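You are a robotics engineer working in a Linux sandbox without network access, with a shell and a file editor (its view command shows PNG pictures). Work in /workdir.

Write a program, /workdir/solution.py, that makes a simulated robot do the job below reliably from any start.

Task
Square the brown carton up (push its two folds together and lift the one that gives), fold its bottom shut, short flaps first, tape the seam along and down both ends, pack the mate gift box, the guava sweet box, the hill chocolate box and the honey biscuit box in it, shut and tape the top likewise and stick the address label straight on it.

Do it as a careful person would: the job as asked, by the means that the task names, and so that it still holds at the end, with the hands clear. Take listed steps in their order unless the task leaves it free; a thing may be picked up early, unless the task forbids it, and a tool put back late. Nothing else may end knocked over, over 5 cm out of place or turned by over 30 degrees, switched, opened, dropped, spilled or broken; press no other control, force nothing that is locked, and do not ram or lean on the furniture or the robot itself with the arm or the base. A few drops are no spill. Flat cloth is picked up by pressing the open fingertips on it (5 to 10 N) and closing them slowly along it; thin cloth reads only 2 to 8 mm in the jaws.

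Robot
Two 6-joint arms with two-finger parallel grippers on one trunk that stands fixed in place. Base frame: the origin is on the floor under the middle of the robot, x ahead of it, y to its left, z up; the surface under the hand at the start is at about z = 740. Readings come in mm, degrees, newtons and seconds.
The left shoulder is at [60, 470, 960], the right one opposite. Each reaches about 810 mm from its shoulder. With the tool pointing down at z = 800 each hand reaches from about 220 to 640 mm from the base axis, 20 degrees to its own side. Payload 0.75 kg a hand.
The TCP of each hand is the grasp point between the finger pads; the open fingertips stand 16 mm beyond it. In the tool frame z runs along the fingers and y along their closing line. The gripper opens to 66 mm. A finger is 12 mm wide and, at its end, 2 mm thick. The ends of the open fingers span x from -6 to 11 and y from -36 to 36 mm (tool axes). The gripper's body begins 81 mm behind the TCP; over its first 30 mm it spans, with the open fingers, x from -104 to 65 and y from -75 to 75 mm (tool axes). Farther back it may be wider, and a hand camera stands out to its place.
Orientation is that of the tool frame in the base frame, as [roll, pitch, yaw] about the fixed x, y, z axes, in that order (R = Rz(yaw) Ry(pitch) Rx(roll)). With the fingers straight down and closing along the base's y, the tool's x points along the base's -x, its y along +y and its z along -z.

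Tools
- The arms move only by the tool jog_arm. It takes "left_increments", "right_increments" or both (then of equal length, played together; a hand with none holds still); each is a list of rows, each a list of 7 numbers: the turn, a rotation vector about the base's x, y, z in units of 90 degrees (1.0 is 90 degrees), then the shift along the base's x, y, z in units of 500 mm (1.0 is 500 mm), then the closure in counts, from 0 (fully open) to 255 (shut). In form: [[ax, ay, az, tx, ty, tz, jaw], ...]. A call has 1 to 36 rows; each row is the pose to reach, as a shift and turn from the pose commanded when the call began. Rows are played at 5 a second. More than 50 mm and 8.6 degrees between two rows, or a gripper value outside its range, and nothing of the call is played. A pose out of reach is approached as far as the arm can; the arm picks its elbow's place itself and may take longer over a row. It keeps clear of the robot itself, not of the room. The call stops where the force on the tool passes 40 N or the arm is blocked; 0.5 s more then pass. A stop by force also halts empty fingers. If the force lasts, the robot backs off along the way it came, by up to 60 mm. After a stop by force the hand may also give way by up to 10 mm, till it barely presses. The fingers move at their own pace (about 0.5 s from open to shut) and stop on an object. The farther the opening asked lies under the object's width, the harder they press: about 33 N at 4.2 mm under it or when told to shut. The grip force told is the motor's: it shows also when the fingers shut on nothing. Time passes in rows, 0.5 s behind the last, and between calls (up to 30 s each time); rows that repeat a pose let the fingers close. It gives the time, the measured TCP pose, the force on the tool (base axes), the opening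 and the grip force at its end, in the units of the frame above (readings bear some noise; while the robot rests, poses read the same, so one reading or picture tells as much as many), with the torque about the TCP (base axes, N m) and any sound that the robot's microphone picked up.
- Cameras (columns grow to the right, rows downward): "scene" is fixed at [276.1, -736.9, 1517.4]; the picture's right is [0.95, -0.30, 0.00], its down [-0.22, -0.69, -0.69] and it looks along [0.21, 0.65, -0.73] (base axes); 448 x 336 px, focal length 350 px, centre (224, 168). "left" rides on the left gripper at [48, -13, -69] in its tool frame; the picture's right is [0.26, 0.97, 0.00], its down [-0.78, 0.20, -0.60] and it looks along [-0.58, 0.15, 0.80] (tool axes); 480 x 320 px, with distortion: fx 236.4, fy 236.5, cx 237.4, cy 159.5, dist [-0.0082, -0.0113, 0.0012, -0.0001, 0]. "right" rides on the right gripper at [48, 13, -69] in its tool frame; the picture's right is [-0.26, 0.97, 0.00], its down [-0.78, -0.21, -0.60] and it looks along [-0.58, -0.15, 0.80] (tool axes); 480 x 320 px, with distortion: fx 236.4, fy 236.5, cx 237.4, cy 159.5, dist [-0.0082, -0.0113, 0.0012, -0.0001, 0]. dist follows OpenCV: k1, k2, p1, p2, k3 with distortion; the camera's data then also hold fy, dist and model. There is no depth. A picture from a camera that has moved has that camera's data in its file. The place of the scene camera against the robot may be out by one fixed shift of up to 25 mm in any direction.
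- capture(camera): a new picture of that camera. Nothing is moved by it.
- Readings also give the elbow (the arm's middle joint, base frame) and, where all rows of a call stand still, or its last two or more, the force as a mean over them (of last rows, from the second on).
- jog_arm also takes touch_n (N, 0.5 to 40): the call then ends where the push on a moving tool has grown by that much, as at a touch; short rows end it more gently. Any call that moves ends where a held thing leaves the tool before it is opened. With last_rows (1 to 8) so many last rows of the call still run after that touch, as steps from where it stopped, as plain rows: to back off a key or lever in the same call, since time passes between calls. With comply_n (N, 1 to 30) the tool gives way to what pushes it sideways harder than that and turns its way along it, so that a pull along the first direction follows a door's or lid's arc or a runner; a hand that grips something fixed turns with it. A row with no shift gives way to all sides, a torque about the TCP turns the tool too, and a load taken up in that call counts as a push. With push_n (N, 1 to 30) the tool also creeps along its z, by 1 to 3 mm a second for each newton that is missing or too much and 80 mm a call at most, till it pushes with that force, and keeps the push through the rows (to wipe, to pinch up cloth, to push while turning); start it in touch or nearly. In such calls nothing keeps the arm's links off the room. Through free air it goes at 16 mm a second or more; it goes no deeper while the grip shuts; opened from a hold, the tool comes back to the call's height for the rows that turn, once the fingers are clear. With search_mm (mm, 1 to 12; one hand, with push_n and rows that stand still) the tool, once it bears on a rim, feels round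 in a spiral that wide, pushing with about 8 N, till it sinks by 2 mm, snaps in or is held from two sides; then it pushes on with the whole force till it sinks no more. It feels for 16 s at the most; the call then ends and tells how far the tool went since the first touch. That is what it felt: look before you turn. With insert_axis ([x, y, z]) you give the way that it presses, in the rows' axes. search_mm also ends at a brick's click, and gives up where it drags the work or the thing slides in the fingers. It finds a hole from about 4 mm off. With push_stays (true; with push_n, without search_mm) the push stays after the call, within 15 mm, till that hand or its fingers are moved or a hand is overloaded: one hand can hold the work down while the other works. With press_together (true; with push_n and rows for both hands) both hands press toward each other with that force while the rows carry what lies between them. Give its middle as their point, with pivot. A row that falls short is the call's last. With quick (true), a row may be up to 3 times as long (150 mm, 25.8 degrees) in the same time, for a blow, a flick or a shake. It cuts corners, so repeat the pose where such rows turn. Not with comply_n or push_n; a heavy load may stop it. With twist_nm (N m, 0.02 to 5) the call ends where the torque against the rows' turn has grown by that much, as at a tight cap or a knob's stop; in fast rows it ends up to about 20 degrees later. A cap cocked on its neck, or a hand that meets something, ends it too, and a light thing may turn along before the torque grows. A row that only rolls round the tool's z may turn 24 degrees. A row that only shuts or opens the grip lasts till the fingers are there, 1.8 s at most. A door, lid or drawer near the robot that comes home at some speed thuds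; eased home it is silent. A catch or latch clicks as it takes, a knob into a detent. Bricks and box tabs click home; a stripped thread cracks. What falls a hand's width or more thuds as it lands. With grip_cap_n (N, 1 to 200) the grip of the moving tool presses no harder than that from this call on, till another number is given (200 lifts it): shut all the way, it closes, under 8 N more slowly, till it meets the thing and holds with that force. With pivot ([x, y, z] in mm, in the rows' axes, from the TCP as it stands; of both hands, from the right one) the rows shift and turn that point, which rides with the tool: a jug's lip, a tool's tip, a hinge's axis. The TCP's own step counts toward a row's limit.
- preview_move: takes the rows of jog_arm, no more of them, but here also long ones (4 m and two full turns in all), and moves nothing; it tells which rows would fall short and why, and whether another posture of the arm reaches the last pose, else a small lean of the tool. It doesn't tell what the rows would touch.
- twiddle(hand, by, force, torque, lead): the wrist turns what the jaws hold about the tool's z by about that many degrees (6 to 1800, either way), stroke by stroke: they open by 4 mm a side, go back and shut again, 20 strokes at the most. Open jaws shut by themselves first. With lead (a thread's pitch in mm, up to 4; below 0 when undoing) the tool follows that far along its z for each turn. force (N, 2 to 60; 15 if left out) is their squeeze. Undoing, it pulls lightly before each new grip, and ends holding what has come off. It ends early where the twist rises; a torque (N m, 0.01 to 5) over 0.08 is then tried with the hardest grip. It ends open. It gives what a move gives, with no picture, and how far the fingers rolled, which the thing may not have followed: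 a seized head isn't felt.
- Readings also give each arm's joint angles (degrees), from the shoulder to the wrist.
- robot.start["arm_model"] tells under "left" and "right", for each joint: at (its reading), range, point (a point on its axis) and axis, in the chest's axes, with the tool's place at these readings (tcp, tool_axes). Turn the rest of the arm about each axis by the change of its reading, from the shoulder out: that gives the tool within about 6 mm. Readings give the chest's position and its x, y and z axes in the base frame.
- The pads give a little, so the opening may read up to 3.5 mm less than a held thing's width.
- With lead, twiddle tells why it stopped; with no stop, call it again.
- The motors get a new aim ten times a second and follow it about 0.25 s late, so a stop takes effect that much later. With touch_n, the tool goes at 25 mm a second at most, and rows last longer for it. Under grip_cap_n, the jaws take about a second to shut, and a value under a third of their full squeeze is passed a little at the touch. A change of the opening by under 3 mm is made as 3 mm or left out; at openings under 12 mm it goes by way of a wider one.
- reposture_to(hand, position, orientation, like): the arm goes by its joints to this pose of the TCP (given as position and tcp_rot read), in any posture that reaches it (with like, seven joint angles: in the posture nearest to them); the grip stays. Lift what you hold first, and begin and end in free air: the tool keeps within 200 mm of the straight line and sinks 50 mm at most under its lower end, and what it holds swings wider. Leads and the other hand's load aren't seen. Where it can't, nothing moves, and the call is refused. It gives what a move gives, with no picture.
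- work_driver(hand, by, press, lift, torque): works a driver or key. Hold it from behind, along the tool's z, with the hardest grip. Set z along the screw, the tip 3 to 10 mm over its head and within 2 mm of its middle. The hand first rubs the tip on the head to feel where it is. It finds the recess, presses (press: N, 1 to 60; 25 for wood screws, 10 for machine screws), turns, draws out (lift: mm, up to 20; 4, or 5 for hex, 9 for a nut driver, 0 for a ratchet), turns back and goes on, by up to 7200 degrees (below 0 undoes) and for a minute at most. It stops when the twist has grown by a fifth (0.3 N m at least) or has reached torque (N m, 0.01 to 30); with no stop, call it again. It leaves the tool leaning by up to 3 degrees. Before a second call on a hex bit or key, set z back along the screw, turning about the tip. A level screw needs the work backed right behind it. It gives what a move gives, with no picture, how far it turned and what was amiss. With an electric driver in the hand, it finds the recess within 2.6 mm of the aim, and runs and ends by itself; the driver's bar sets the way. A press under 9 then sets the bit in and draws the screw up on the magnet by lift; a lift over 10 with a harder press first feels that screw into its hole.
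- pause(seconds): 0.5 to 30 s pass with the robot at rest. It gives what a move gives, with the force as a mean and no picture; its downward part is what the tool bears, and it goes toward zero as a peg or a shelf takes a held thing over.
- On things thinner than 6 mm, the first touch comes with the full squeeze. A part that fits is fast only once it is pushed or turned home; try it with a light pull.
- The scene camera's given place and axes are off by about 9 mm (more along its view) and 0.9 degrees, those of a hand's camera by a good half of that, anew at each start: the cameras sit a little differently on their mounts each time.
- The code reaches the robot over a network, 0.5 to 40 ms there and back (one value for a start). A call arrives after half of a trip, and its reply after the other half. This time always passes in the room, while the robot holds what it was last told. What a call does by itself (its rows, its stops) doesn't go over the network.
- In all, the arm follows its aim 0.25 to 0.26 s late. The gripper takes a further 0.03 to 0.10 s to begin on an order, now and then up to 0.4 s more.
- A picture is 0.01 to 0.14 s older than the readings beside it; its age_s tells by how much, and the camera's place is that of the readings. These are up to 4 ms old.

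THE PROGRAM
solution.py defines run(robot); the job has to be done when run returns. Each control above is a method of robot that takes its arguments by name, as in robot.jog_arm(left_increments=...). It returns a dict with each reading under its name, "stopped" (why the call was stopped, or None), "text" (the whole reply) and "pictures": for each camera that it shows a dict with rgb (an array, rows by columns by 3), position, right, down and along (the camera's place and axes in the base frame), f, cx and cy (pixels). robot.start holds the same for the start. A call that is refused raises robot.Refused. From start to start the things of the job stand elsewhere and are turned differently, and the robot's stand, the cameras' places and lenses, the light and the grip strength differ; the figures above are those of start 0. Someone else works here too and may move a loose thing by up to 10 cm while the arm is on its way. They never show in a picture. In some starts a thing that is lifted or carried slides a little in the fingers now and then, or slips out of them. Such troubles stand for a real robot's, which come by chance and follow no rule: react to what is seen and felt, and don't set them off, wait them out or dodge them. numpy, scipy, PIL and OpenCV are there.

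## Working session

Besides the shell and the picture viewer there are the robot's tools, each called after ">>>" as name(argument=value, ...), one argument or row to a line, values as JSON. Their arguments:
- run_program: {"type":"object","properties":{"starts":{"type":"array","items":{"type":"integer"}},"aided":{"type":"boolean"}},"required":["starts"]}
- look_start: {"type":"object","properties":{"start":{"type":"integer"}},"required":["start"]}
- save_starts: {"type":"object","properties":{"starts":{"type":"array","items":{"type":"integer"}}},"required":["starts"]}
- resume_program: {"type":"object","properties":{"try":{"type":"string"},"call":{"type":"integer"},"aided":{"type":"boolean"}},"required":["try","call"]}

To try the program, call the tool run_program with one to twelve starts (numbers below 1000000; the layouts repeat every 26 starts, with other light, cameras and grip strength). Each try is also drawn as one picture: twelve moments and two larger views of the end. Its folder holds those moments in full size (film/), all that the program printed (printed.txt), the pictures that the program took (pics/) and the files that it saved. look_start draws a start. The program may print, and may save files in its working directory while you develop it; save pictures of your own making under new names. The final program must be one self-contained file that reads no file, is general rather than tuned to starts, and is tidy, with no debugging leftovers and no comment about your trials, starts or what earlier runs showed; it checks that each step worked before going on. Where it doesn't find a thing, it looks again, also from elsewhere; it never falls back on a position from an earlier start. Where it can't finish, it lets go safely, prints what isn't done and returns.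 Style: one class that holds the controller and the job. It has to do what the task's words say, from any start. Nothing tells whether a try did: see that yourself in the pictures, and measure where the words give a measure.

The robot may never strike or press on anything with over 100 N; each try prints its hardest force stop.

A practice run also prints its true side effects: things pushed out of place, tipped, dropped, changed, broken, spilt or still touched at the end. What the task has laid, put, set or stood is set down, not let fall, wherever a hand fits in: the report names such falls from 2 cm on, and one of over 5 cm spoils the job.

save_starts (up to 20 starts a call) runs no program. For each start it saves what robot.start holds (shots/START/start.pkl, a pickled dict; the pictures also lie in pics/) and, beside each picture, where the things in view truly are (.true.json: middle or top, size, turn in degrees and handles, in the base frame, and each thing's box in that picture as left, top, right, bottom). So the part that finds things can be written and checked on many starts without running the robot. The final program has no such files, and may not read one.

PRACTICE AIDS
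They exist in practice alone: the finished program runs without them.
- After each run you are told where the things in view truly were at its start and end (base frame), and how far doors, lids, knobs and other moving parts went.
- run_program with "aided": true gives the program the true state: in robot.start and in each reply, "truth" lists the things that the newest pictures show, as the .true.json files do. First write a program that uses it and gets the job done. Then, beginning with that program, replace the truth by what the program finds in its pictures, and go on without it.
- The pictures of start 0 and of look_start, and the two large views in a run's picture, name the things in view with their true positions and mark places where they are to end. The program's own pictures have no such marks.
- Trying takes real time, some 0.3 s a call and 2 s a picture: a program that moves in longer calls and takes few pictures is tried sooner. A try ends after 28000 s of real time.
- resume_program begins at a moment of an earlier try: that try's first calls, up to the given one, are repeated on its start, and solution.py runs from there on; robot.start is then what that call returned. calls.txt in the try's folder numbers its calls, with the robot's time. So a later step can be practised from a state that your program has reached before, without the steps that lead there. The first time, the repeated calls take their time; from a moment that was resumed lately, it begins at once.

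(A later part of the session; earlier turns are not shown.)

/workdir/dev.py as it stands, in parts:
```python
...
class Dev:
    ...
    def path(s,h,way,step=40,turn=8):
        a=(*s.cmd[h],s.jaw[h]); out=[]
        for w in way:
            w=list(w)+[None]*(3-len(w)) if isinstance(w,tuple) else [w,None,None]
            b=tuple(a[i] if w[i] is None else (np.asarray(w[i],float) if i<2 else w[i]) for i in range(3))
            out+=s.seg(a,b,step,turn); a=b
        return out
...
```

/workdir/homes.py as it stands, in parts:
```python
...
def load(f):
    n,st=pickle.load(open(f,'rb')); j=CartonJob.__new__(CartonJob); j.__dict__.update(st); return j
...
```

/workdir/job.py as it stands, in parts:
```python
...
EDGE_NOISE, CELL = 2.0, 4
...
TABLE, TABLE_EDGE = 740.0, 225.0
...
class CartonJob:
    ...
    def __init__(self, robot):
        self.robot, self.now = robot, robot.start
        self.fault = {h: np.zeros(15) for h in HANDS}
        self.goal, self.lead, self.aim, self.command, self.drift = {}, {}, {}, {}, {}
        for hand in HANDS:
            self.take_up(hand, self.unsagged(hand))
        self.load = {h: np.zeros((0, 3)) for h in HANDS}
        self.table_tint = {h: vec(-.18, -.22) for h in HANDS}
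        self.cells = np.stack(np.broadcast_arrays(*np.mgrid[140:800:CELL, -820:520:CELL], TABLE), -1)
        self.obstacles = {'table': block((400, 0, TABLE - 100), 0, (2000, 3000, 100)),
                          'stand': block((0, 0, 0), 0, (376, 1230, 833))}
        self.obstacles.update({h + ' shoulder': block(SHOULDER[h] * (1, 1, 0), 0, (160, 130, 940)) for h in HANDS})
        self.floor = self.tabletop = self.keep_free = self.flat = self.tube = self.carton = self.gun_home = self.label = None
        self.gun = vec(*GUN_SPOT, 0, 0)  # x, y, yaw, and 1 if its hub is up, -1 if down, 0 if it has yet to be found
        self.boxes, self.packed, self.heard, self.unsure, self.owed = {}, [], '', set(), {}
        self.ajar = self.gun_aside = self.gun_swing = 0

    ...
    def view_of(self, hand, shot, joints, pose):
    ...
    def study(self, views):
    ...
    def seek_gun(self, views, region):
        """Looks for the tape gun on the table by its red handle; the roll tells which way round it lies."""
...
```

```bash
cd /workdir && cat src/c_see.py src/d_start.py
```

```text
    # Seeing

    def look(self, hand):
        """A picture from a hand's camera, with a mask for each colour."""
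        reply = self.robot.capture(camera=hand)
        return self.view_of(hand, reply['pictures'][hand], self.joints(hand), self.read(hand))

    def view_of(self, hand, shot, joints, pose):
        lens = np.array([[shot['f'], 0, shot['cx']], [0, shot.get('fy', shot['f']), shot['cy']], [0, 0, 1]])
        rgb = cv2.undistort(shot['rgb'], lens, vec(*shot.get('dist', [0] * 5))).astype(np.float32)
        view = SimpleNamespace(hand=hand, lens=lens, rgb=rgb, joints=joints, eye=vec(*shot['position']),
                               axes=np.column_stack([shot['right'], shot['down'], shot['along']]))
        fingers = np.zeros(rgb.shape[:2], np.uint8)
        for side in (-1, 1):
            corners = [vec(x * (8 + .325 * d), side * (pose[2] / 2 - 2 + y * (6 + .46 * d)), FINGERTIP + 2 - d)
                       for d in (0, 72) for x in (-1, 1) for y in (0, 1)]
            pixels = self.project(view, corners @ pose[1].T + pose[0], np.zeros(15))
            cv2.fillConvexPoly(fingers, cv2.convexHull(pixels.astype(np.int32)), 1)
        scene = rgb[..., 1][(fingers == 0) & (rgb.min(2) < 190)]
        smooth = cv2.GaussianBlur(rgb, (0, 0), .7) * np.float32(np.clip(105 / np.median(scene), 1, 2.5))
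        light = np.log(smooth + 8)
        tint = light[..., ::2] - light[..., 1:2]
        table = (np.abs(tint - self.table_tint[hand]).max(2) < .13) & (tint.max(2) < -.06) & (smooth[..., 1] > 50)
        if table.mean() > .05:
            self.table_tint[hand] = np.median(tint[table], 0)
        tint = tint - self.table_tint[hand].astype(np.float32)
        nearest = np.argmin([(tint[..., 0] - r) ** 2 + (tint[..., 1] - b) ** 2 for _, r, b in TINTS], 0)
        names = [name for name, _, _ in TINTS]
        nearest[(smooth.max(2) < 13) | (fingers > 0) & (smooth.max(2) < 90)] = names.index('grey')
        masks = {name: (np.array(names) == name)[nearest].astype(np.float32) for name in set(names)}
        masks['white'] = masks['grey'] * (smooth.min(2) > 150)
        masks['hidden'] = cv2.morphologyEx(masks['grey'] - masks['white'], cv2.MORPH_OPEN, np.ones((4, 4)))
        for name, size in ('card', 5), ('white', 7), ('red', 7), ('purple', 7), ('yellow', 7), ('green', 11):
            solid = cv2.medianBlur(masks[name], 3)
            masks[name] = cv2.morphologyEx(solid, cv2.MORPH_CLOSE, cv2.getStructuringElement(cv2.MORPH_ELLIPSE, (size, size)))
        eye, frame = self.camera(view)
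        rays = np.dstack([*np.mgrid[:rgb.shape[0], :rgb.shape[1]][::-1], np.ones(rgb.shape[:2])]) @ (frame @ np.linalg.inv(lens)).T
        floor = (eye[0] - TABLE_EDGE) * rays[..., 2] > (eye[2] - TABLE) * rays[..., 0]
        masks['unclear'] = np.maximum(masks['hidden'], floor)  # the floor has the colour of card
        view.masks = masks
        return view

    def camera(self, view, fault=None):
        """The true place and axes of the camera that took a view."""
        fault = self.fault[view.hand] if fault is None else fault
        read, tool, _ = forward(view.hand, view.joints)
        true, true_tool, _ = forward(view.hand, view.joints + fault[:6])
        eye = true + fault[6:9] + true_tool @ ((view.eye - read) @ tool + fault[9:12])
        return eye, true_tool @ tool.T @ view.axes @ turn(fault[12:])

    def project(self, view, points, fault=None):
        eye, frame = self.camera(view, fault)
        rays = (points - eye) @ frame @ view.lens.T
        return rays[..., :2] / np.maximum(rays[..., 2:], 1)

    def floor_map(self, views, colour, height):
        """Per cell of the table: 1 where the views show the colour at that height, -1 where another, 0 if hidden."""
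        votes, weights = 0, 1e-3
        for view in views:
            pixels = self.project(view, self.cells + Z * height)
            rays = self.cells + Z * height - view.eye
            seen = sample(1 - view.masks['hidden'] * (.7 if colour == 'white' else 1), pixels)
            seen = seen * (rays[..., 2] ** 2 / (rays ** 2).sum(2)) ** 2
            votes, weights = votes + seen * (2 * sample(view.masks[colour], pixels) - 1), weights + seen
        return (votes / (weights + .05)).astype(np.float32)

    def scan(self, views, colour, height, size, yaws, allowed=True):
        """Where a level rectangle of a colour fits best, as (x, y, yaw) and a score up to 1."""
        chart, best = self.floor_map(views, colour, height), (None, -1)
        half = int(np.hypot(*size) / 2 / CELL) + 6
        grid = np.stack(np.mgrid[-half:half + 1, -half:half + 1], -1) * CELL
        for yaw in yaws:
            out = (np.abs(grid @ turn(Z * yaw)[:2, :2]) - vec(*size) / 2).max(2)
            inner, rim = out < 0, (out > 3) & (out < 22)
            score = cv2.filter2D(chart, -1, (.6 * inner / inner.sum() - .4 * rim / rim.sum()).astype(np.float32),
                                 borderType=cv2.BORDER_CONSTANT) * allowed
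            if score.max() > best[1]:
                best = vec(*self.cells[np.unravel_index(score.argmax(), score.shape)][:2], yaw), score.max()
        return best

    def cover(self, views, shape, guess, strides):
        """Shifts a model of card until its silhouettes cover the card in the views."""
        charts = [cv2.resize((2 * v.masks['card'] - 1) * (1 - v.masks['unclear']), None, fx=.25, fy=.25, interpolation=cv2.INTER_AREA)
                  for v in views]

        def score(values):
            total = 0
            for view, chart in zip(views, charts):
                silhouette = np.zeros(chart.shape, np.uint8)
                for corners in np.clip(self.project(view, shape(values)) * 2, -8000, 8000).astype(np.int32):
                    cv2.fillConvexPoly(silhouette, corners, 1, shift=3)
                total += (chart * silhouette).sum()
            return total

        best = vec(*guess)
        for scale, stride in itertools.product((4, 4, 4, 2, 2, 1, 1), np.diag(strides)[np.nonzero(strides)]):
            best = max((best, best + stride * scale, best - stride * scale), key=score)
        return best

    def edges(self, view, colour, quads, reach):
        """Seeks the colour's edge across the model's outline: which points, their normals and where it was found."""
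        face, edge, share, normal = outline(self.project(view, quads), view.rgb.shape)
        if not len(face):
            return None
        start = self.project(view, quads[face, edge] * (1 - share[:, None]) + quads[face, (edge + 1) % 4] * share[:, None])
        steps = np.arange(-reach - 4, reach + 4.1, .5)
        lines = start[:, None] + steps[:, None] * normal[:, None]
        total = np.cumsum(sample(view.masks[colour], lines), 1)
        fall, where = (2 * total[:, 8:-8] - total[:, :-16] - total[:, 16:]) / 8, steps[8:-8] + .25
        best = np.argmax(fall - .25 * np.abs(where) / reach, 1)
        shades = sample(view.rgb, lines)
        slope = np.linalg.norm(shades[:, 2:] - shades[:, :-2], axis=2) ** 3 * (np.abs(steps[1:-1] - where[best, None]) < 1.8)
        found = start + normal * (slope @ steps[1:-1] / (slope.sum(1) + 1e-9))[:, None]
        shown = 1 - view.masks['unclear' if colour == 'card' else 'hidden'] * (colour != 'white')
        good = (fall.max(1) > .55) & (sample(shown, (found + 4 * normal)[None])[0] > .5)
        open_view = sample(shown, (start + 4 * normal)[None])[0] > .5
        return SimpleNamespace(view=view, face=face[good], edge=edge[good], share=share[good, None],
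                               normal=normal[good], found=found[good], expected=(open_view | good).sum())

    def fit(self, views, model, guess, spread, reaches=(14, 8, 4, 3), calibrate=False, play=2):
        """Fits a model, which gives (colour, quads) pairs, to the outlines in the views.

        With `calibrate` the arms' faults are fitted along with it. Returns the values, their
        uncertainty, and the share of the outline in view that agrees within `play` pixels."""
        n = len(guess)
        prior, spread = vec(*guess), vec(*spread)
        values = prior.copy()
        if calibrate:
            prior, spread = np.r_[prior, np.zeros(30)], np.r_[spread, FAULT_SPREAD, FAULT_SPREAD]
            values = np.r_[values, self.fault[LEFT], self.fault[RIGHT]]

        def faults(v):
            return dict(zip(HANDS, v[n:].reshape(2, -1))) if calibrate else self.fault

        def misses(v):
            parts, fault, out = model(v[:n]), faults(v), []
            for k, m in marks:
                quads = parts[k][1]
                points = quads[m.face, m.edge] * (1 - m.share) + quads[m.face, (m.edge + 1) % 4] * m.share
                out.append(((self.project(m.view, points, fault[m.view.hand]) - m.found) * m.normal).sum(1))
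            return np.concatenate(out)

        for reach in reaches:
            marks = [(k, self.edges(view, colour, quads, reach))
                     for view in views for k, (colour, quads) in enumerate(model(values[:n]))]
            marks = [(k, m) for k, m in marks if m]
            if sum(len(m.face) for _, m in marks) < 8:
                return values[:n], spread[:n], 0
            miss = left = misses(values)
            slope = np.array([misses(values + step) - miss for step in np.eye(len(values)) * .02]).T / .02
            for scale in (reach, reach / 2, reach / 4, reach / 4):
                weighted = slope.T / (1 + (left / scale) ** 2) / EDGE_NOISE ** 2
                information = weighted @ slope + np.diag(spread ** -2.0)
                step = -np.linalg.solve(information, weighted @ miss + (values - prior) / spread ** 2)
                left = miss + slope @ step
            values = values + step
            self.fault = faults(values)
        agree = (np.abs(left) < play).sum() / sum(m.expected for _, m in marks)
        return values[:n], np.sqrt(np.diag(np.linalg.inv(information)))[:n], agree

    # Finding the things

    def survey(self):
        """Finds everything on the table, and learns from these pictures how the arms' readings err."""
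        stations = {LEFT: [((290, 260, 1200), (430, 130), 0), ((300, 90, 1120), (400, -110), 60),
                           ((440, 200, 1110), (430, -20), -55), ((330, 330, 1130), (430, 260), -20),
                           ((340, 290, 1130), (270, 250), 0)],
                    RIGHT: [((290, -340, 1220), (430, -270), 0), ((400, -480, 1130), (410, -300), 55),
                            ((330, -190, 1130), (410, -230), -60), ((370, -540, 1130), (460, -520), 10),
                            ((360, -520, 1130), (290, -540), 10)]}
        views = []
        for station in zip(*stations.values()):
            self.travel({h: [watching(h, vec(*eye), vec(*target, TABLE), roll)]
                         for h, (eye, target, roll) in zip(HANDS, station)})
            views += [self.look(h) for h in HANDS]
        self.study(views)

    def study(self, views):
        x, y = self.cells[..., 0], self.cells[..., 1]
        place, score = self.scan(views[1::2], 'card', 10, (410, 270), range(-135, -44, 5), x > 220)
        if score < .3:
            raise RuntimeError('the flat carton is not to be seen')
        guess = place - 205 * heading(place[2])
        self.flat, _, agree = self.fit(views, lambda v: [('card', flat_shape(*v))], guess, (50, 50, 10),
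                                       (32, 20, 12, 6, 4), calibrate=True)
        if agree < .5:
            raise RuntimeError('the flat carton does not look as it should')
        table = cv2.morphologyEx((self.floor_map(views, 'table', 0) > .3).astype(np.uint8), cv2.MORPH_OPEN, np.ones((7, 7)))
        self.tabletop = cv2.fillConvexPoly(np.zeros_like(table), cv2.convexHull(cv2.findNonZero(table)), 1) > 0
        found = {name: self.seek_box(name, views, y > place[1]) for name in BOXES}
        found = {name: box for name, box in found.items() if box is not None}

        def model(v):
            return [('card', flat_shape(*v[:3]))] + [(BOXES[name][0], faces(*block((*w[:2], TABLE), w[2], BOXES[name][1])))
                                                     for name, w in zip(found, v[3:].reshape(-1, 3))]

        guess = np.r_[self.flat, np.ravel([(*box.foot[:2], box.yaw) for box in found.values()])]
        values = self.fit(views, model, guess, (50, 50, 10) * (len(found) + 1), (6, 4, 3), calibrate=True)[0]
        self.flat = values[:3]
        for name, w in zip(found, values[3:].reshape(-1, 3)):
            self.note_box(name, box_at(BOXES[name][1], *w))
        self.seek_label(views)
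        self.seek_gun(views, y < place[1])
        self.floor = self.floor_map(views, 'table', 0) > 0
        for box in found.values():
            self.floor |= np.hypot(x - box.foot[0], y - box.foot[1]) < 75
        self.floor &= self.tabletop
        self.keep_free = self.body(LEFT, self.at_folds(*self.flat_spot(-90))[LEFT])
        self.goal = {h: self.corrected(h, self.aim[h], 1) for h in HANDS}

    def seek_box(self, name, views, region=True, expected=None):
        """Looks for a box: where it is expected, else anywhere, lying flat, on its side or propped up."""
        colour, flat = BOXES[name]

        def guesses():
            if expected:
                yield expected, 0
            for size, ways in ((flat, [(0, 0, 0, 0)]), ((flat[0], flat[2], flat[1]), [(.12, 0, 0, 0)]),
                               (flat, [(.2, 36, 0, 0), (.2, 24, 0, 28), (.2, 24, 0, -28), (.2, 14, 32, 0), (.2, 14, -32, 0)])):
                place, score = self.scan(views, colour, size[2] + ways[0][1] / 2, size[:2], range(0, 180, 10), self.tabletop & region)
                for handicap, up, *tilt in ways if score > .4 else ():
                    yield box_at(size, *place, TABLE + up, *tilt), handicap

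        best = None, .62
        for box, handicap in guesses():
            leeways = ((20, 20, 12, 10, 12, 12), (24, 14, 8, 4, 3)) if box.foot[2] > TABLE else ((20, 20, 1.5, 10, .1, .1), (14, 8, 4, 3))
            (x, y, z, yaw, *tilt), doubt, agree = self.fit(views, lambda v: [(colour, faces(*askew(box.size, *v)))],
                                                           (*box.foot, box.yaw, box.roll, box.pitch), *leeways, play=3)
            if agree - handicap > best[1] and doubt[:2].max() < 6:
                best = box_at(box.size, x, y, yaw, *((z, *tilt) if z > TABLE + 8 else ())), agree - handicap
            if best[1] > .78:
                break
        return best[0]

    def note_box(self, name, box):
        self.boxes[name], self.obstacles[name] = box, block(box.foot, box.yaw, box.size)

    def see_boxes(self, views):
        """Notes the boxes that have been moved since they were last seen."""
        for name in set(self.boxes) - set(self.packed):
            box = self.seek_box(name, views, self.cells[..., 1] > -200, self.boxes[name])
            if box and norm(box.foot - self.boxes[name].foot) > 12:
                self.note_box(name, box)

    def seek_label(self, views):
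        """Looks for the label on its feeder; its yaw points from its free end into the feeder."""
        place, score = self.scan(views, 'white', LABEL_HEIGHT, LABEL, range(-60, 61, 6),
                                 self.tabletop & (self.cells[..., 1] > self.flat[1] - 60))
        if score < .4:
            return False
        self.label = self.fit(views, lambda v: [('white', faces(*block((*v[:2], TABLE), v[2], (*LABEL, LABEL_HEIGHT)))[:1])],
                              place, (20, 20, 10), (8, 4, 3))[0]
        self.note_label()
        return True

    def note_label(self):
        foot, yaw = vec(*self.label[:2], TABLE), self.label[2]
        self.obstacles['feeder'] = block(foot + 26 * heading(yaw), yaw, (122, 120, LABEL_HEIGHT + 1))
        self.obstacles['label'] = block(foot + (LABEL_HEIGHT - 4) * Z, yaw, (*LABEL, 8))

    def seek_gun(self, views, region):
        """Looks for the tape gun on the table by its red handle; the roll tells which way round it lies."""
        handle, score = self.scan(views, 'red', 42, (116, 24), range(-90, 90, 6), self.tabletop & region)
        if score < .35:
            return False
        roll = np.maximum(self.floor_map(views, 'red', 56), self.floor_map(views, 'orange', 52)).clip(0) * self.tabletop

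        def roll_seen(place):
            return roll[np.linalg.norm(self.cells[..., :2] - on_gun(HUB, *place)[:2], axis=2) < 52].sum() * CELL ** 2

        guess = max(((*on_gun(vec(93, 17, 0), *handle[:2], yaw, side)[:2], yaw, side)
                     for yaw in (handle[2], handle[2] + 180) for side in (1, -1)), key=roll_seen)
        values, _, agree = self.fit(views, lambda v: [('red', gun_shape(*v, guess[3]))], guess[:3], (25, 25, 10), (16, 8, 4, 3))
        if agree < .55 or roll_seen(guess) < 700:
            return False
        self.note_gun(vec(*values, guess[3]))
        return True

    def note_gun(self, place):
        self.gun, self.obstacles['gun'] = place, block((*place[:2], TABLE), place[2], (307, 125, 58))

    def search(self, hand, what, seek, near):
        """Looks from further and further places round `near` until seek(views) succeeds."""
        views = []
        for offset in (0, 0), (0, 160), (0, -160), (130, 0), (-130, -60), (-130, 120):
            target = vec(*(near[:2] + offset), TABLE)
            toward = unit((SHOULDER[hand] - target) * (1, 1, 0))
            poses = [watching(hand, target + toward * back + Z * 400, target) for back in range(40, 400, 40)]
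            poses = [p for p in poses if leeway(hand, p) > 5]
            if poses:
                self.repose(hand, poses[0], False)
                views.append(self.look(hand))
                if seek(views):
                    return
        raise RuntimeError(f'the {what} is not to be seen')

    # The boxes

    def box_grip(self, box, end, lean, offset=0, tilt=0):
        """The open jaws astride a box, with the camera toward one of its ends."""
        way = heading(box.yaw) * end
        height = max(box.size[2] - 18, 6 + OPEN / 2 * sin(abs(tilt)))
        return tips_at(box.foot + way * offset + Z * height, turn(way * (tilt + end * box.roll)) @ leaning(way, (way, lean)), OPEN)

    def free_grip(self, hand, blocks, *grip, tilts=(0, 9, -9, 17, -17)):
        """Such a grip that the hand can reach, tilted sideways as little as it must be; else None."""
        for tilt in tilts:
            pose = self.box_grip(*grip, tilt)
            if (all(leeway(hand, p) > 3 for p in (pose, backed(pose, 50), raised(pose)))
                    and all(clearance(self.body(hand, p), blocks) > 4 for p in (pose, backed(pose, 50)))):
                return pose
        return None

    def packing_ends(self, name, box):
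        """The ends of a box with which the left hand can take it as it must for packing."""
        blocks = self.blocks(name, 'table', 'carton') + [block((*PACK_SPOT[:2], TABLE), PACK_SPOT[2], (200, 265, 195))]
        return [end for end in (1, -1) if box.foot[2] == TABLE and self.free_grip(LEFT, blocks, box, end, *STACKS[name][1:])]

    def well_placed(self, name, box):
        shape = block(box.foot, box.yaw, box.size)
        return (faces(*shape)[..., 1].min() > max(105, self.flat[1] + 60) and clearance(self.keep_free, [shape]) > 14
                and bool(self.packing_ends(name, box)))

    def box_grips(self, hand, blocks, box):
        return [(end, lean) for lean in (0, 15, -15, 28, -25, 38) for end in (1, -1) if self.free_grip(hand, blocks, box, end, lean, 0)]

    def room_round(self, box, blocks, floor):
        """The least gap between a box and the blocks; below zero also if it is not wholly on the given cells."""
        points = box.foot + 10 * Z + BOX_POINTS * box.size @ turn(Z * box.yaw).T
        cells = np.round((points - self.cells[0, 0])[:, :2] / CELL).astype(int)
        return clearance(points, blocks) if floor[tuple(np.clip(cells, 0, np.array(floor.shape) - 1).T)].all() else -1

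    def parking_plan(self, name, hand, suits, span):
        """A grip on a box, a free spot in a span of y that suits it, and the pose there."""
        box, blocks = self.boxes[name], self.blocks(name, 'table')
        grips = self.box_grips(hand, blocks, box)[:3]
        floor = cv2.erode(self.floor.astype(np.uint8), np.ones((7, 7)))
        spots = sorted(itertools.product(range(240, 640, 15), range(*span, 15), range(0, 180, 15)),
                       key=lambda s: s[1] + .5 * abs(s[0] - 340) + .4 * abs(s[2] - 90))
        for gap, (x, y, yaw) in itertools.product((34, 24), spots if grips else ()):
            spot = box_at(box.size, x, y, yaw)
            if norm((spot.foot - SHOULDER[hand])[:2]) > 720 or self.room_round(spot, blocks, floor) < gap:
                continue
            for (end, lean), way in itertools.product(grips, (1, -1)) if suits(spot) else ():
                if place := self.free_grip(hand, blocks, spot, way, lean, 0, tilts=[0] if hand == LEFT else (0, 12, -12)):
                    return end, lean, spot, shifted(place, 0, 0)
        return None

    def find_box(self, name, hand=LEFT):
        def seek(views):
            box = self.seek_box(name, views, self.cells[..., 1] > -330)
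            if box:
                self.note_box(name, box)
            return box

        self.search(hand, name, seek, self.boxes[name].foot if name in self.boxes else vec(400, 150, TABLE))

    def take_box(self, hand, name, end, lean, offset=0):
        """Looks closely at a box and grips it. Returns False if it has to be planned anew."""
        box, blocks = self.boxes[name], self.blocks(name, 'table')
        grip = self.free_grip(hand, blocks, box, end, lean, offset) or self.box_grip(box, end, lean, offset)
        stations = [shifted(backed(grip, back), grip[1][:, 0] * aside + up * Z) for back, aside, up in ((105, 22, 0), (75, 0, 0), (40, 0, 45))]
        self.travel({hand: [max(stations, key=lambda p: min(leeway(hand, p), clearance(self.body(hand, p), blocks) - 5, 3))]})
        seen = self.seek_box(name, [self.look(hand)], np.linalg.norm(self.cells - box.foot, axis=2) < 150, box)
        if not seen:
            self.find_box(name, hand)
            return False
        self.note_box(name, seen)
        if norm(seen.foot - box.foot) > 14 or abs(wrap(seen.yaw - box.yaw)) > 10 or seen.size != box.size:
            return False
        twist = turn(Z * (seen.yaw - box.yaw))
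        grip = seen.foot + twist @ (grip[0] - box.foot), twist @ grip[1], OPEN
        self.go(hand, backed(grip, 36))
        self.settle([hand])
        self.go(hand, grip, step=15)
        if self.lag(hand) @ grip[1][:, 2] < 9:
            self.grip([hand], 0, grip_cap_n=14)
            if self.holds(hand, box.size[1] + 2, 7):
                upright = self.box_grip(seen, end, lean, offset)
                corners = faces(*self.obstacles.pop(name)).reshape(-1, 3)
                self.load[hand] = (corners - upright[0]) @ upright[1]
                return True
        self.go(hand, grip, backed(grip, 70), step=20, grip_cap_n=200)
        return False

    def carried(self, hand, name, stop):
        """Whether the box is still in the hand; if not, it is looked for where it fell."""
        if not stop and self.holds(hand, self.boxes[name].size[1] + 2, 7):
            return True
        self.load[hand] = np.zeros((0, 3))
        self.boxes[name] = box_at(self.boxes[name].size, *self.tips(hand)[:2], 0)
        self.go(hand, backed(self.goal[hand], 40, OPEN), grip_cap_n=200)
        self.find_box(name, hand)
        return False

    def put_box(self, hand):
        self.grip([hand], OPEN, grip_cap_n=200)
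        self.load[hand] = np.zeros((0, 3))

    def park(self, name, relay):
        """Tries to move a box out of the carton's way or, as a relay, to where the left hand reaches it well.

        Returns False if there is no way to."""
        def handy(spot):
            return any(self.free_grip(LEFT, self.blocks(name, 'table'), spot, end, 0, 0) for end in (1, -1))

        hand = RIGHT if relay else LEFT
        plan = (self.parking_plan(name, hand, handy, (-90, 200)) if relay else
                self.parking_plan(name, hand, lambda spot: self.well_placed(name, spot), (150, 460)))
        if not plan:
            return False
        end, lean, spot, place = plan
        other = LEFT if relay else RIGHT
        if relay or self.goal[RIGHT][0][1] > -250:
            self.travel({other: [shifted(self.resting(other), -SIDE[other] * 120 * Y)]})
        if self.take_box(hand, name, end, lean):
            stop = self.travel({hand: [raised(self.goal[hand]), raised(place)]}, step=55, swing=14, hold=0)
            if self.carried(hand, name, stop) and self.carried(hand, name, self.go(hand, shifted(place, -2 * Z), step=20)):
                self.put_box(hand)
                self.go(hand, backed(place, 60, OPEN))
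                self.note_box(name, spot)
        return True

    def drag_box(self, name):
        """Draws a box that the jaws cannot get round into the open, with a fingertip on its top.

        Returns False if there is no need or no way to."""
        box, blocks = self.boxes[name], self.blocks(name, 'table')

        def spot(way, distance):
            return box_at(box.size, *(box.foot + way * distance)[:2], box.yaw, box.foot[2])

        def on_box(way, side, distance, up):
            tool = leaning(side * np.cross(Z, way), (way, 15))
            return tips_at(spot(way, distance).foot + (box.size[2] + up) * Z, tool, OPEN, np.sign(tool[:, 1] @ -way))

        def room(way, side, distance):
            poses = [on_box(way, side, *place) for place in itertools.product((0, distance / 2, distance), (0, 60))]
            if (min(min(leeway(LEFT, p), clearance(self.body(LEFT, p), blocks)) for p in poses) < 4
                    or min(self.room_round(spot(way, d), blocks, self.tabletop) for d in range(20, distance, 15)) < 2):
                return 0
            end = spot(way, distance - 15)
            return bool(self.box_grips(LEFT, blocks, end)) * self.room_round(end, blocks, self.tabletop) / (distance + 50)

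        if self.box_grips(LEFT, blocks, box):
            return False
        way, side, distance = max(itertools.product(map(heading, range(0, 360, 20)), (1, -1), (55, 85, 120)), key=lambda plan: room(*plan))
        if room(way, side, distance) <= 0:
            return False
        self.travel({LEFT: [on_box(way, side, 0, 60)]})
        self.go(LEFT, on_box(way, side, 0, 8), step=20, hold=1)
        self.feel_down([LEFT])
        press = self.pose(LEFT)[0][2] - on_box(way, side, 0, 7)[0][2]
        self.go(LEFT, on_box(way, side, 0, press), on_box(way, side, distance + 8, press), step=12, hold=1)
        self.go(LEFT, on_box(way, side, distance, 60))
        self.note_box(name, spot(way, distance))
        self.find_box(name)
        return True

    def make_room(self):
        """Moves the boxes that lie where the carton will be worked on; returns whether there were any to move."""
        for name in BOXES:
            if name not in self.boxes:
                self.find_box(name)
        for moves in range(14):
            astray = sorted((n for n in BOXES if not self.well_placed(n, self.boxes[n])), key=lambda n: -self.boxes[n].foot[1])
            if not (any(self.park(name, relay) for relay in (False, True) for name in astray) or any(map(self.drag_box, astray))):
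                break
        if min(box.foot[1] for box in self.boxes.values()) < 120:
            raise RuntimeError('a box is in the way and cannot be moved')
        return moves > 0
```

```bash
cd /workdir && cat homes.py && cat > t125.py <<'E'
import sys,pickle,glob; sys.path.insert(0,'/workdir')
import numpy as np, cv2
from homes import *
ims=[]
for n in (433,437,439,441):
    d=pickle.load(open('runs/125_start34/v%03d.pkl'%n,'rb')); ims.append(d['shot']['rgb'][...,::-1])
st=pickle.load(open(glob.glob('runs/105_start34/ck06.pkl')[0],'rb'))[1]
T=st['tabletop']; C=st['cells']
print(C[T][:,0].min(),C[T][:,0].max(),C[T][:,1].min(),C[T][:,1].max())
for x in range(220,700,40):
    r=T[(x-140)//4]; print(x, C[0,r,1].min() if r.any() else None, C[0,r,1].max() if r.any() else None)
cv2.imwrite('view/x.png',np.vstack([np.hstack(ims[:2]),np.hstack(ims[2:])]))
E
python t125.py
```

```text
import sys,glob,pickle,numpy as np
sys.path.insert(0,'/workdir')
import job
from job import *
np.set_printoptions(precision=0,suppress=True,linewidth=200)
states={}
for f in sorted(glob.glob('runs/1[01][0-9]_start*/ck06.pkl')):
    s=int(f.split('start')[1].split('/')[0]); states[s%26]=f
def load(f):
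    n,st=pickle.load(open(f,'rb')); j=CartonJob.__new__(CartonJob); j.__dict__.update(st); return j
if __name__=='__main__':
  for k in sorted(states):
    j=load(states[k]); 
    if len(j.gun)==3: continue
    j.gun_home=j.gun; spot=j.gun_spot()
    laying = (290, 150, 0), (275, 150, 35), (238, 150, 35), (195, 30, 35), (168, 0, 30), (80, 0, 12), (5, 0, 0)
    r=[[round(leeway(RIGHT,j.on_butt(spot,e,up,0,*rest))) for up,*rest in laying] for e in (1,-1)]
    c=[round(min(clearance(j.body(RIGHT,j.on_butt(spot,e,up,0,*rest)),j.blocks('table','gun')) for up,*rest in laying)) for e in (1,-1)]
    print(k,states[k][5:17],j.gun,spot,r,c)
  print(j.obstacles.keys())
228.0 796.0 -820.0 352.0
220 None None
260 -820.0 348.0
300 -820.0 348.0
340 -820.0 348.0
380 -820.0 352.0
420 -820.0 352.0
460 -820.0 352.0
500 -820.0 352.0
540 -820.0 352.0
580 -820.0 352.0
620 -820.0 352.0
660 -820.0 352.0
```

View /workdir/view/x.png

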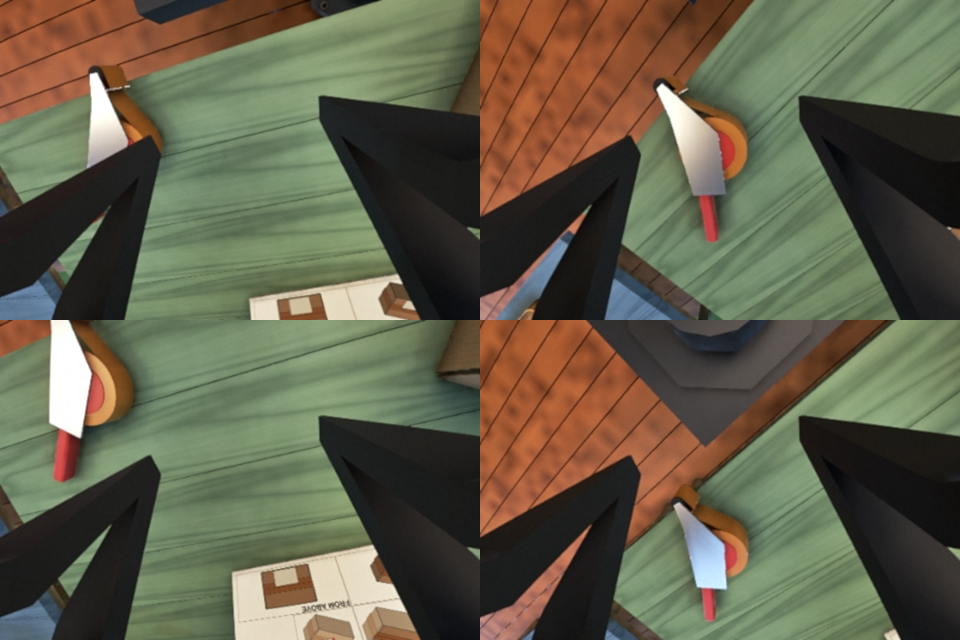

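```bash
cd /workdir && PYTHONPATH=. python - <<'E'
from ed import sub
import inspect,ed
print(inspect.getsource(ed))
E
sed -i 's/np.mgrid\[140:800:CELL, -820:520:CELL\]/np.mgrid[140:800:CELL, -920:520:CELL]/' src/b_move.py && sh build.sh && grep -n "mgrid\[140" job.py
cat > t125.py <<'E'
import sys,pickle,glob,time; sys.path.insert(0,'/workdir')
import numpy as np, cv2
from homes import *
def fresh(run):
    j=load(glob.glob(run+'/ck00.pkl')[0])
    j.cells=np.stack(np.broadcast_arrays(*np.mgrid[140:800:CELL, -920:520:CELL], TABLE), -1)
    vs=[]
    for f in sorted(glob.glob(run+'/v*.pkl'))[:10]:
        d=pickle.load(open(f,'rb')); vs.append(j.view_of(d['hand'],d['shot'],d['joints'],d['pose']))
    j.now=dict(j.now); t=time.time(); j.study(vs)
    o=load(run+'/ck01.pkl')
    print(run,'%.1fs'%(time.time()-t),j.flat-o.flat,j.gun-o.gun,j.label-o.label,len(j.boxes),len(o.boxes),j.cells[j.tabletop][:,1].min())
    return j
if __name__=='__main__':
  j=fresh('runs/105_start34')
  vs=[]
  for n in (433,435,437,439,441,443):
    d=pickle.load(open('runs/125_start34/v%03d.pkl'%n,'rb')); vs.append(j.view_of(d['hand'],d['shot'],d['joints'],d['pose']))
    print(n,j.seek_gun(vs,j.cells[...,1]<0),j.gun)
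E
python t125.py
```

```text
def sub(p,*pairs):
    p='/workdir/src/'+p; s=open(p).read()
    for a,b in pairs:
        assert s.count(a)==1,(p,a,s.count(a)); s=s.replace(a,b)
    open(p,'w').write(s)

332:        self.cells = np.stack(np.broadcast_arrays(*np.mgrid[140:800:CELL, -920:520:CELL], TABLE), -1)
runs/105_start34 6.0s [ 0. -0.  0.] [-0. -0. -0.  0.] [0. 0. 0.] 4 4 -920.0
433 False [ 517. -659.    8.    1.]
435 False [ 517. -659.    8.    1.]
437 True [ 347. -757.  138.   -1.]
439 True [ 351. -754.  137.   -1.]
441 True [ 350. -754.  137.   -1.]
443 True [ 350. -754.  137.   -1.]
```

```bash
cd /workdir && cat > t125b.py <<'E'
from t125 import *
from multiprocessing import Pool
def f(k):
    try: fresh(states[k].rsplit('/',1)[0])
    except Exception as e: print(k,states[k],'ERR',repr(e))
if __name__=='__main__':
    print(len(states))
    with Pool(4) as p: p.map(f,sorted(states))
E
nproc; OMP_NUM_THREADS=1 python t125b.py; awk 'length>150' job.py | wc -l; awk '{print length}' job.py | sort -n | tail -3; python -m pyflakes job.py 2>&1 | head
```

```text
2
26
runs/105_start32 10.1s [0. 0. 0.] [0. 0. 0. 0.] [0. 0. 0.] 4 4 -920.0
runs/105_start33 10.1s [0. 0. 0.] [0. 0. 0. 0.] [0. 0. 0.] 4 4 -920.0
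runs/105_start34 12.5s [0. 0. 0.] [0. 0. 0. 0.] [0. 0. 0.] 4 4 -920.0
runs/106_start61 11.2s [0. 0. 0.] [0. 0. 0. 0.] [0. 0. 0.] 4 4 -920.0
runs/106_start70 10.4s [0. 0. 0.] [0. 0. 0. 0.] [0. 0. 0.] 4 4 -920.0
runs/106_start45 8.3s [0. 0. 0.] [0. 0. 0. 0.] [0. 0. 0.] 4 4 -920.0
runs/106_start54 10.5s [0. 0. 0.] [0. 0. 0. 0.] [0. 0. 0.] 4 4 -920.0
runs/105_start29 10.0s [0. 0. 0.] [0. 0. 0. 0.] [0. 0. 0.] 4 4 -920.0
runs/106_start62 12.4s [0. 0. 0.] [0. 0. 0. 0.] [0. 0. 0.] 4 4 -920.0
runs/104_start37 10.9s [0. 0. 0.] [0. 0. 0. 0.] [0. 0. 0.] 4 4 -904.0
runs/101_start46 8.9s [ 0. -0. -0.] [0. 0. 0. 0.] [0. 0. 0.] 4 4 -912.0
runs/105_start47 9.8s [0. 0. 0.] [0. 0. 0. 0.] [0. 0. 0.] 4 4 -892.0
runs/105_start30 10.7s [0. 0. 0.] [0. 0. 0. 0.] [0. 0. 0.] 4 4 -920.0
runs/106_start57 10.2s [0. 0. 0.] [0. 0. 0. 0.] [0. 0. 0.] 4 4 -916.0
runs/106_start66 11.6s [0. 0. 0.] [0. 0. 0. 0.] [0. 0. 0.] 4 4 -920.0
runs/106_start67 11.7s [0. 0. 0.] [0. 0. 0. 0.] [0. 0. 0.] 4 4 -920.0
runs/102_start48 9.3s [0. 0. 0.] [0. 0. 0. 0.] [0. 0. 0.] 4 4 -920.0
runs/105_start49 9.1s [0. 0. 0.] [0. 0. 0. 0.] [0. 0. 0.] 4 4 -920.0
runs/105_start52 11.2s [0. 0. 0.] [0. 0. 0. 0.] [0. 0. 0.] 4 4 -920.0
runs/106_start53 9.6s [0. 0. 0.] [0. 0. 0. 0.] [0. 0. 0.] 4 4 -920.0
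runs/105_start38 12.0s [0. 0. 0.] [0. 0. 0. 0.] [0. 0. 0.] 4 4 -800.0
runs/106_start65 10.8s [0. 0. 0.] [0. 0. 0. 0.] [0. 0. 0.] 4 4 -848.0
runs/105_start42 5.5s [0. 0. 0.] [0. 0. 0. 0.] [0. 0. 0.] 4 4 -856.0
runs/106_start69 10.3s [0. 0. 0.] [0. 0. 0. 0.] [0. 0. 0.] 4 4 -920.0
runs/104_start50 6.1s [0. 0. 0.] [0. 0. 0. 0.] [0. 0. 0.] 4 4 -868.0
runs/102_start51 5.5s [0. 0. 0.] [0. 0. 0. 0.] [0. 0. 0.] 4 4 -920.0
2
144
152
154
python3.13: No module named pyflakes
```

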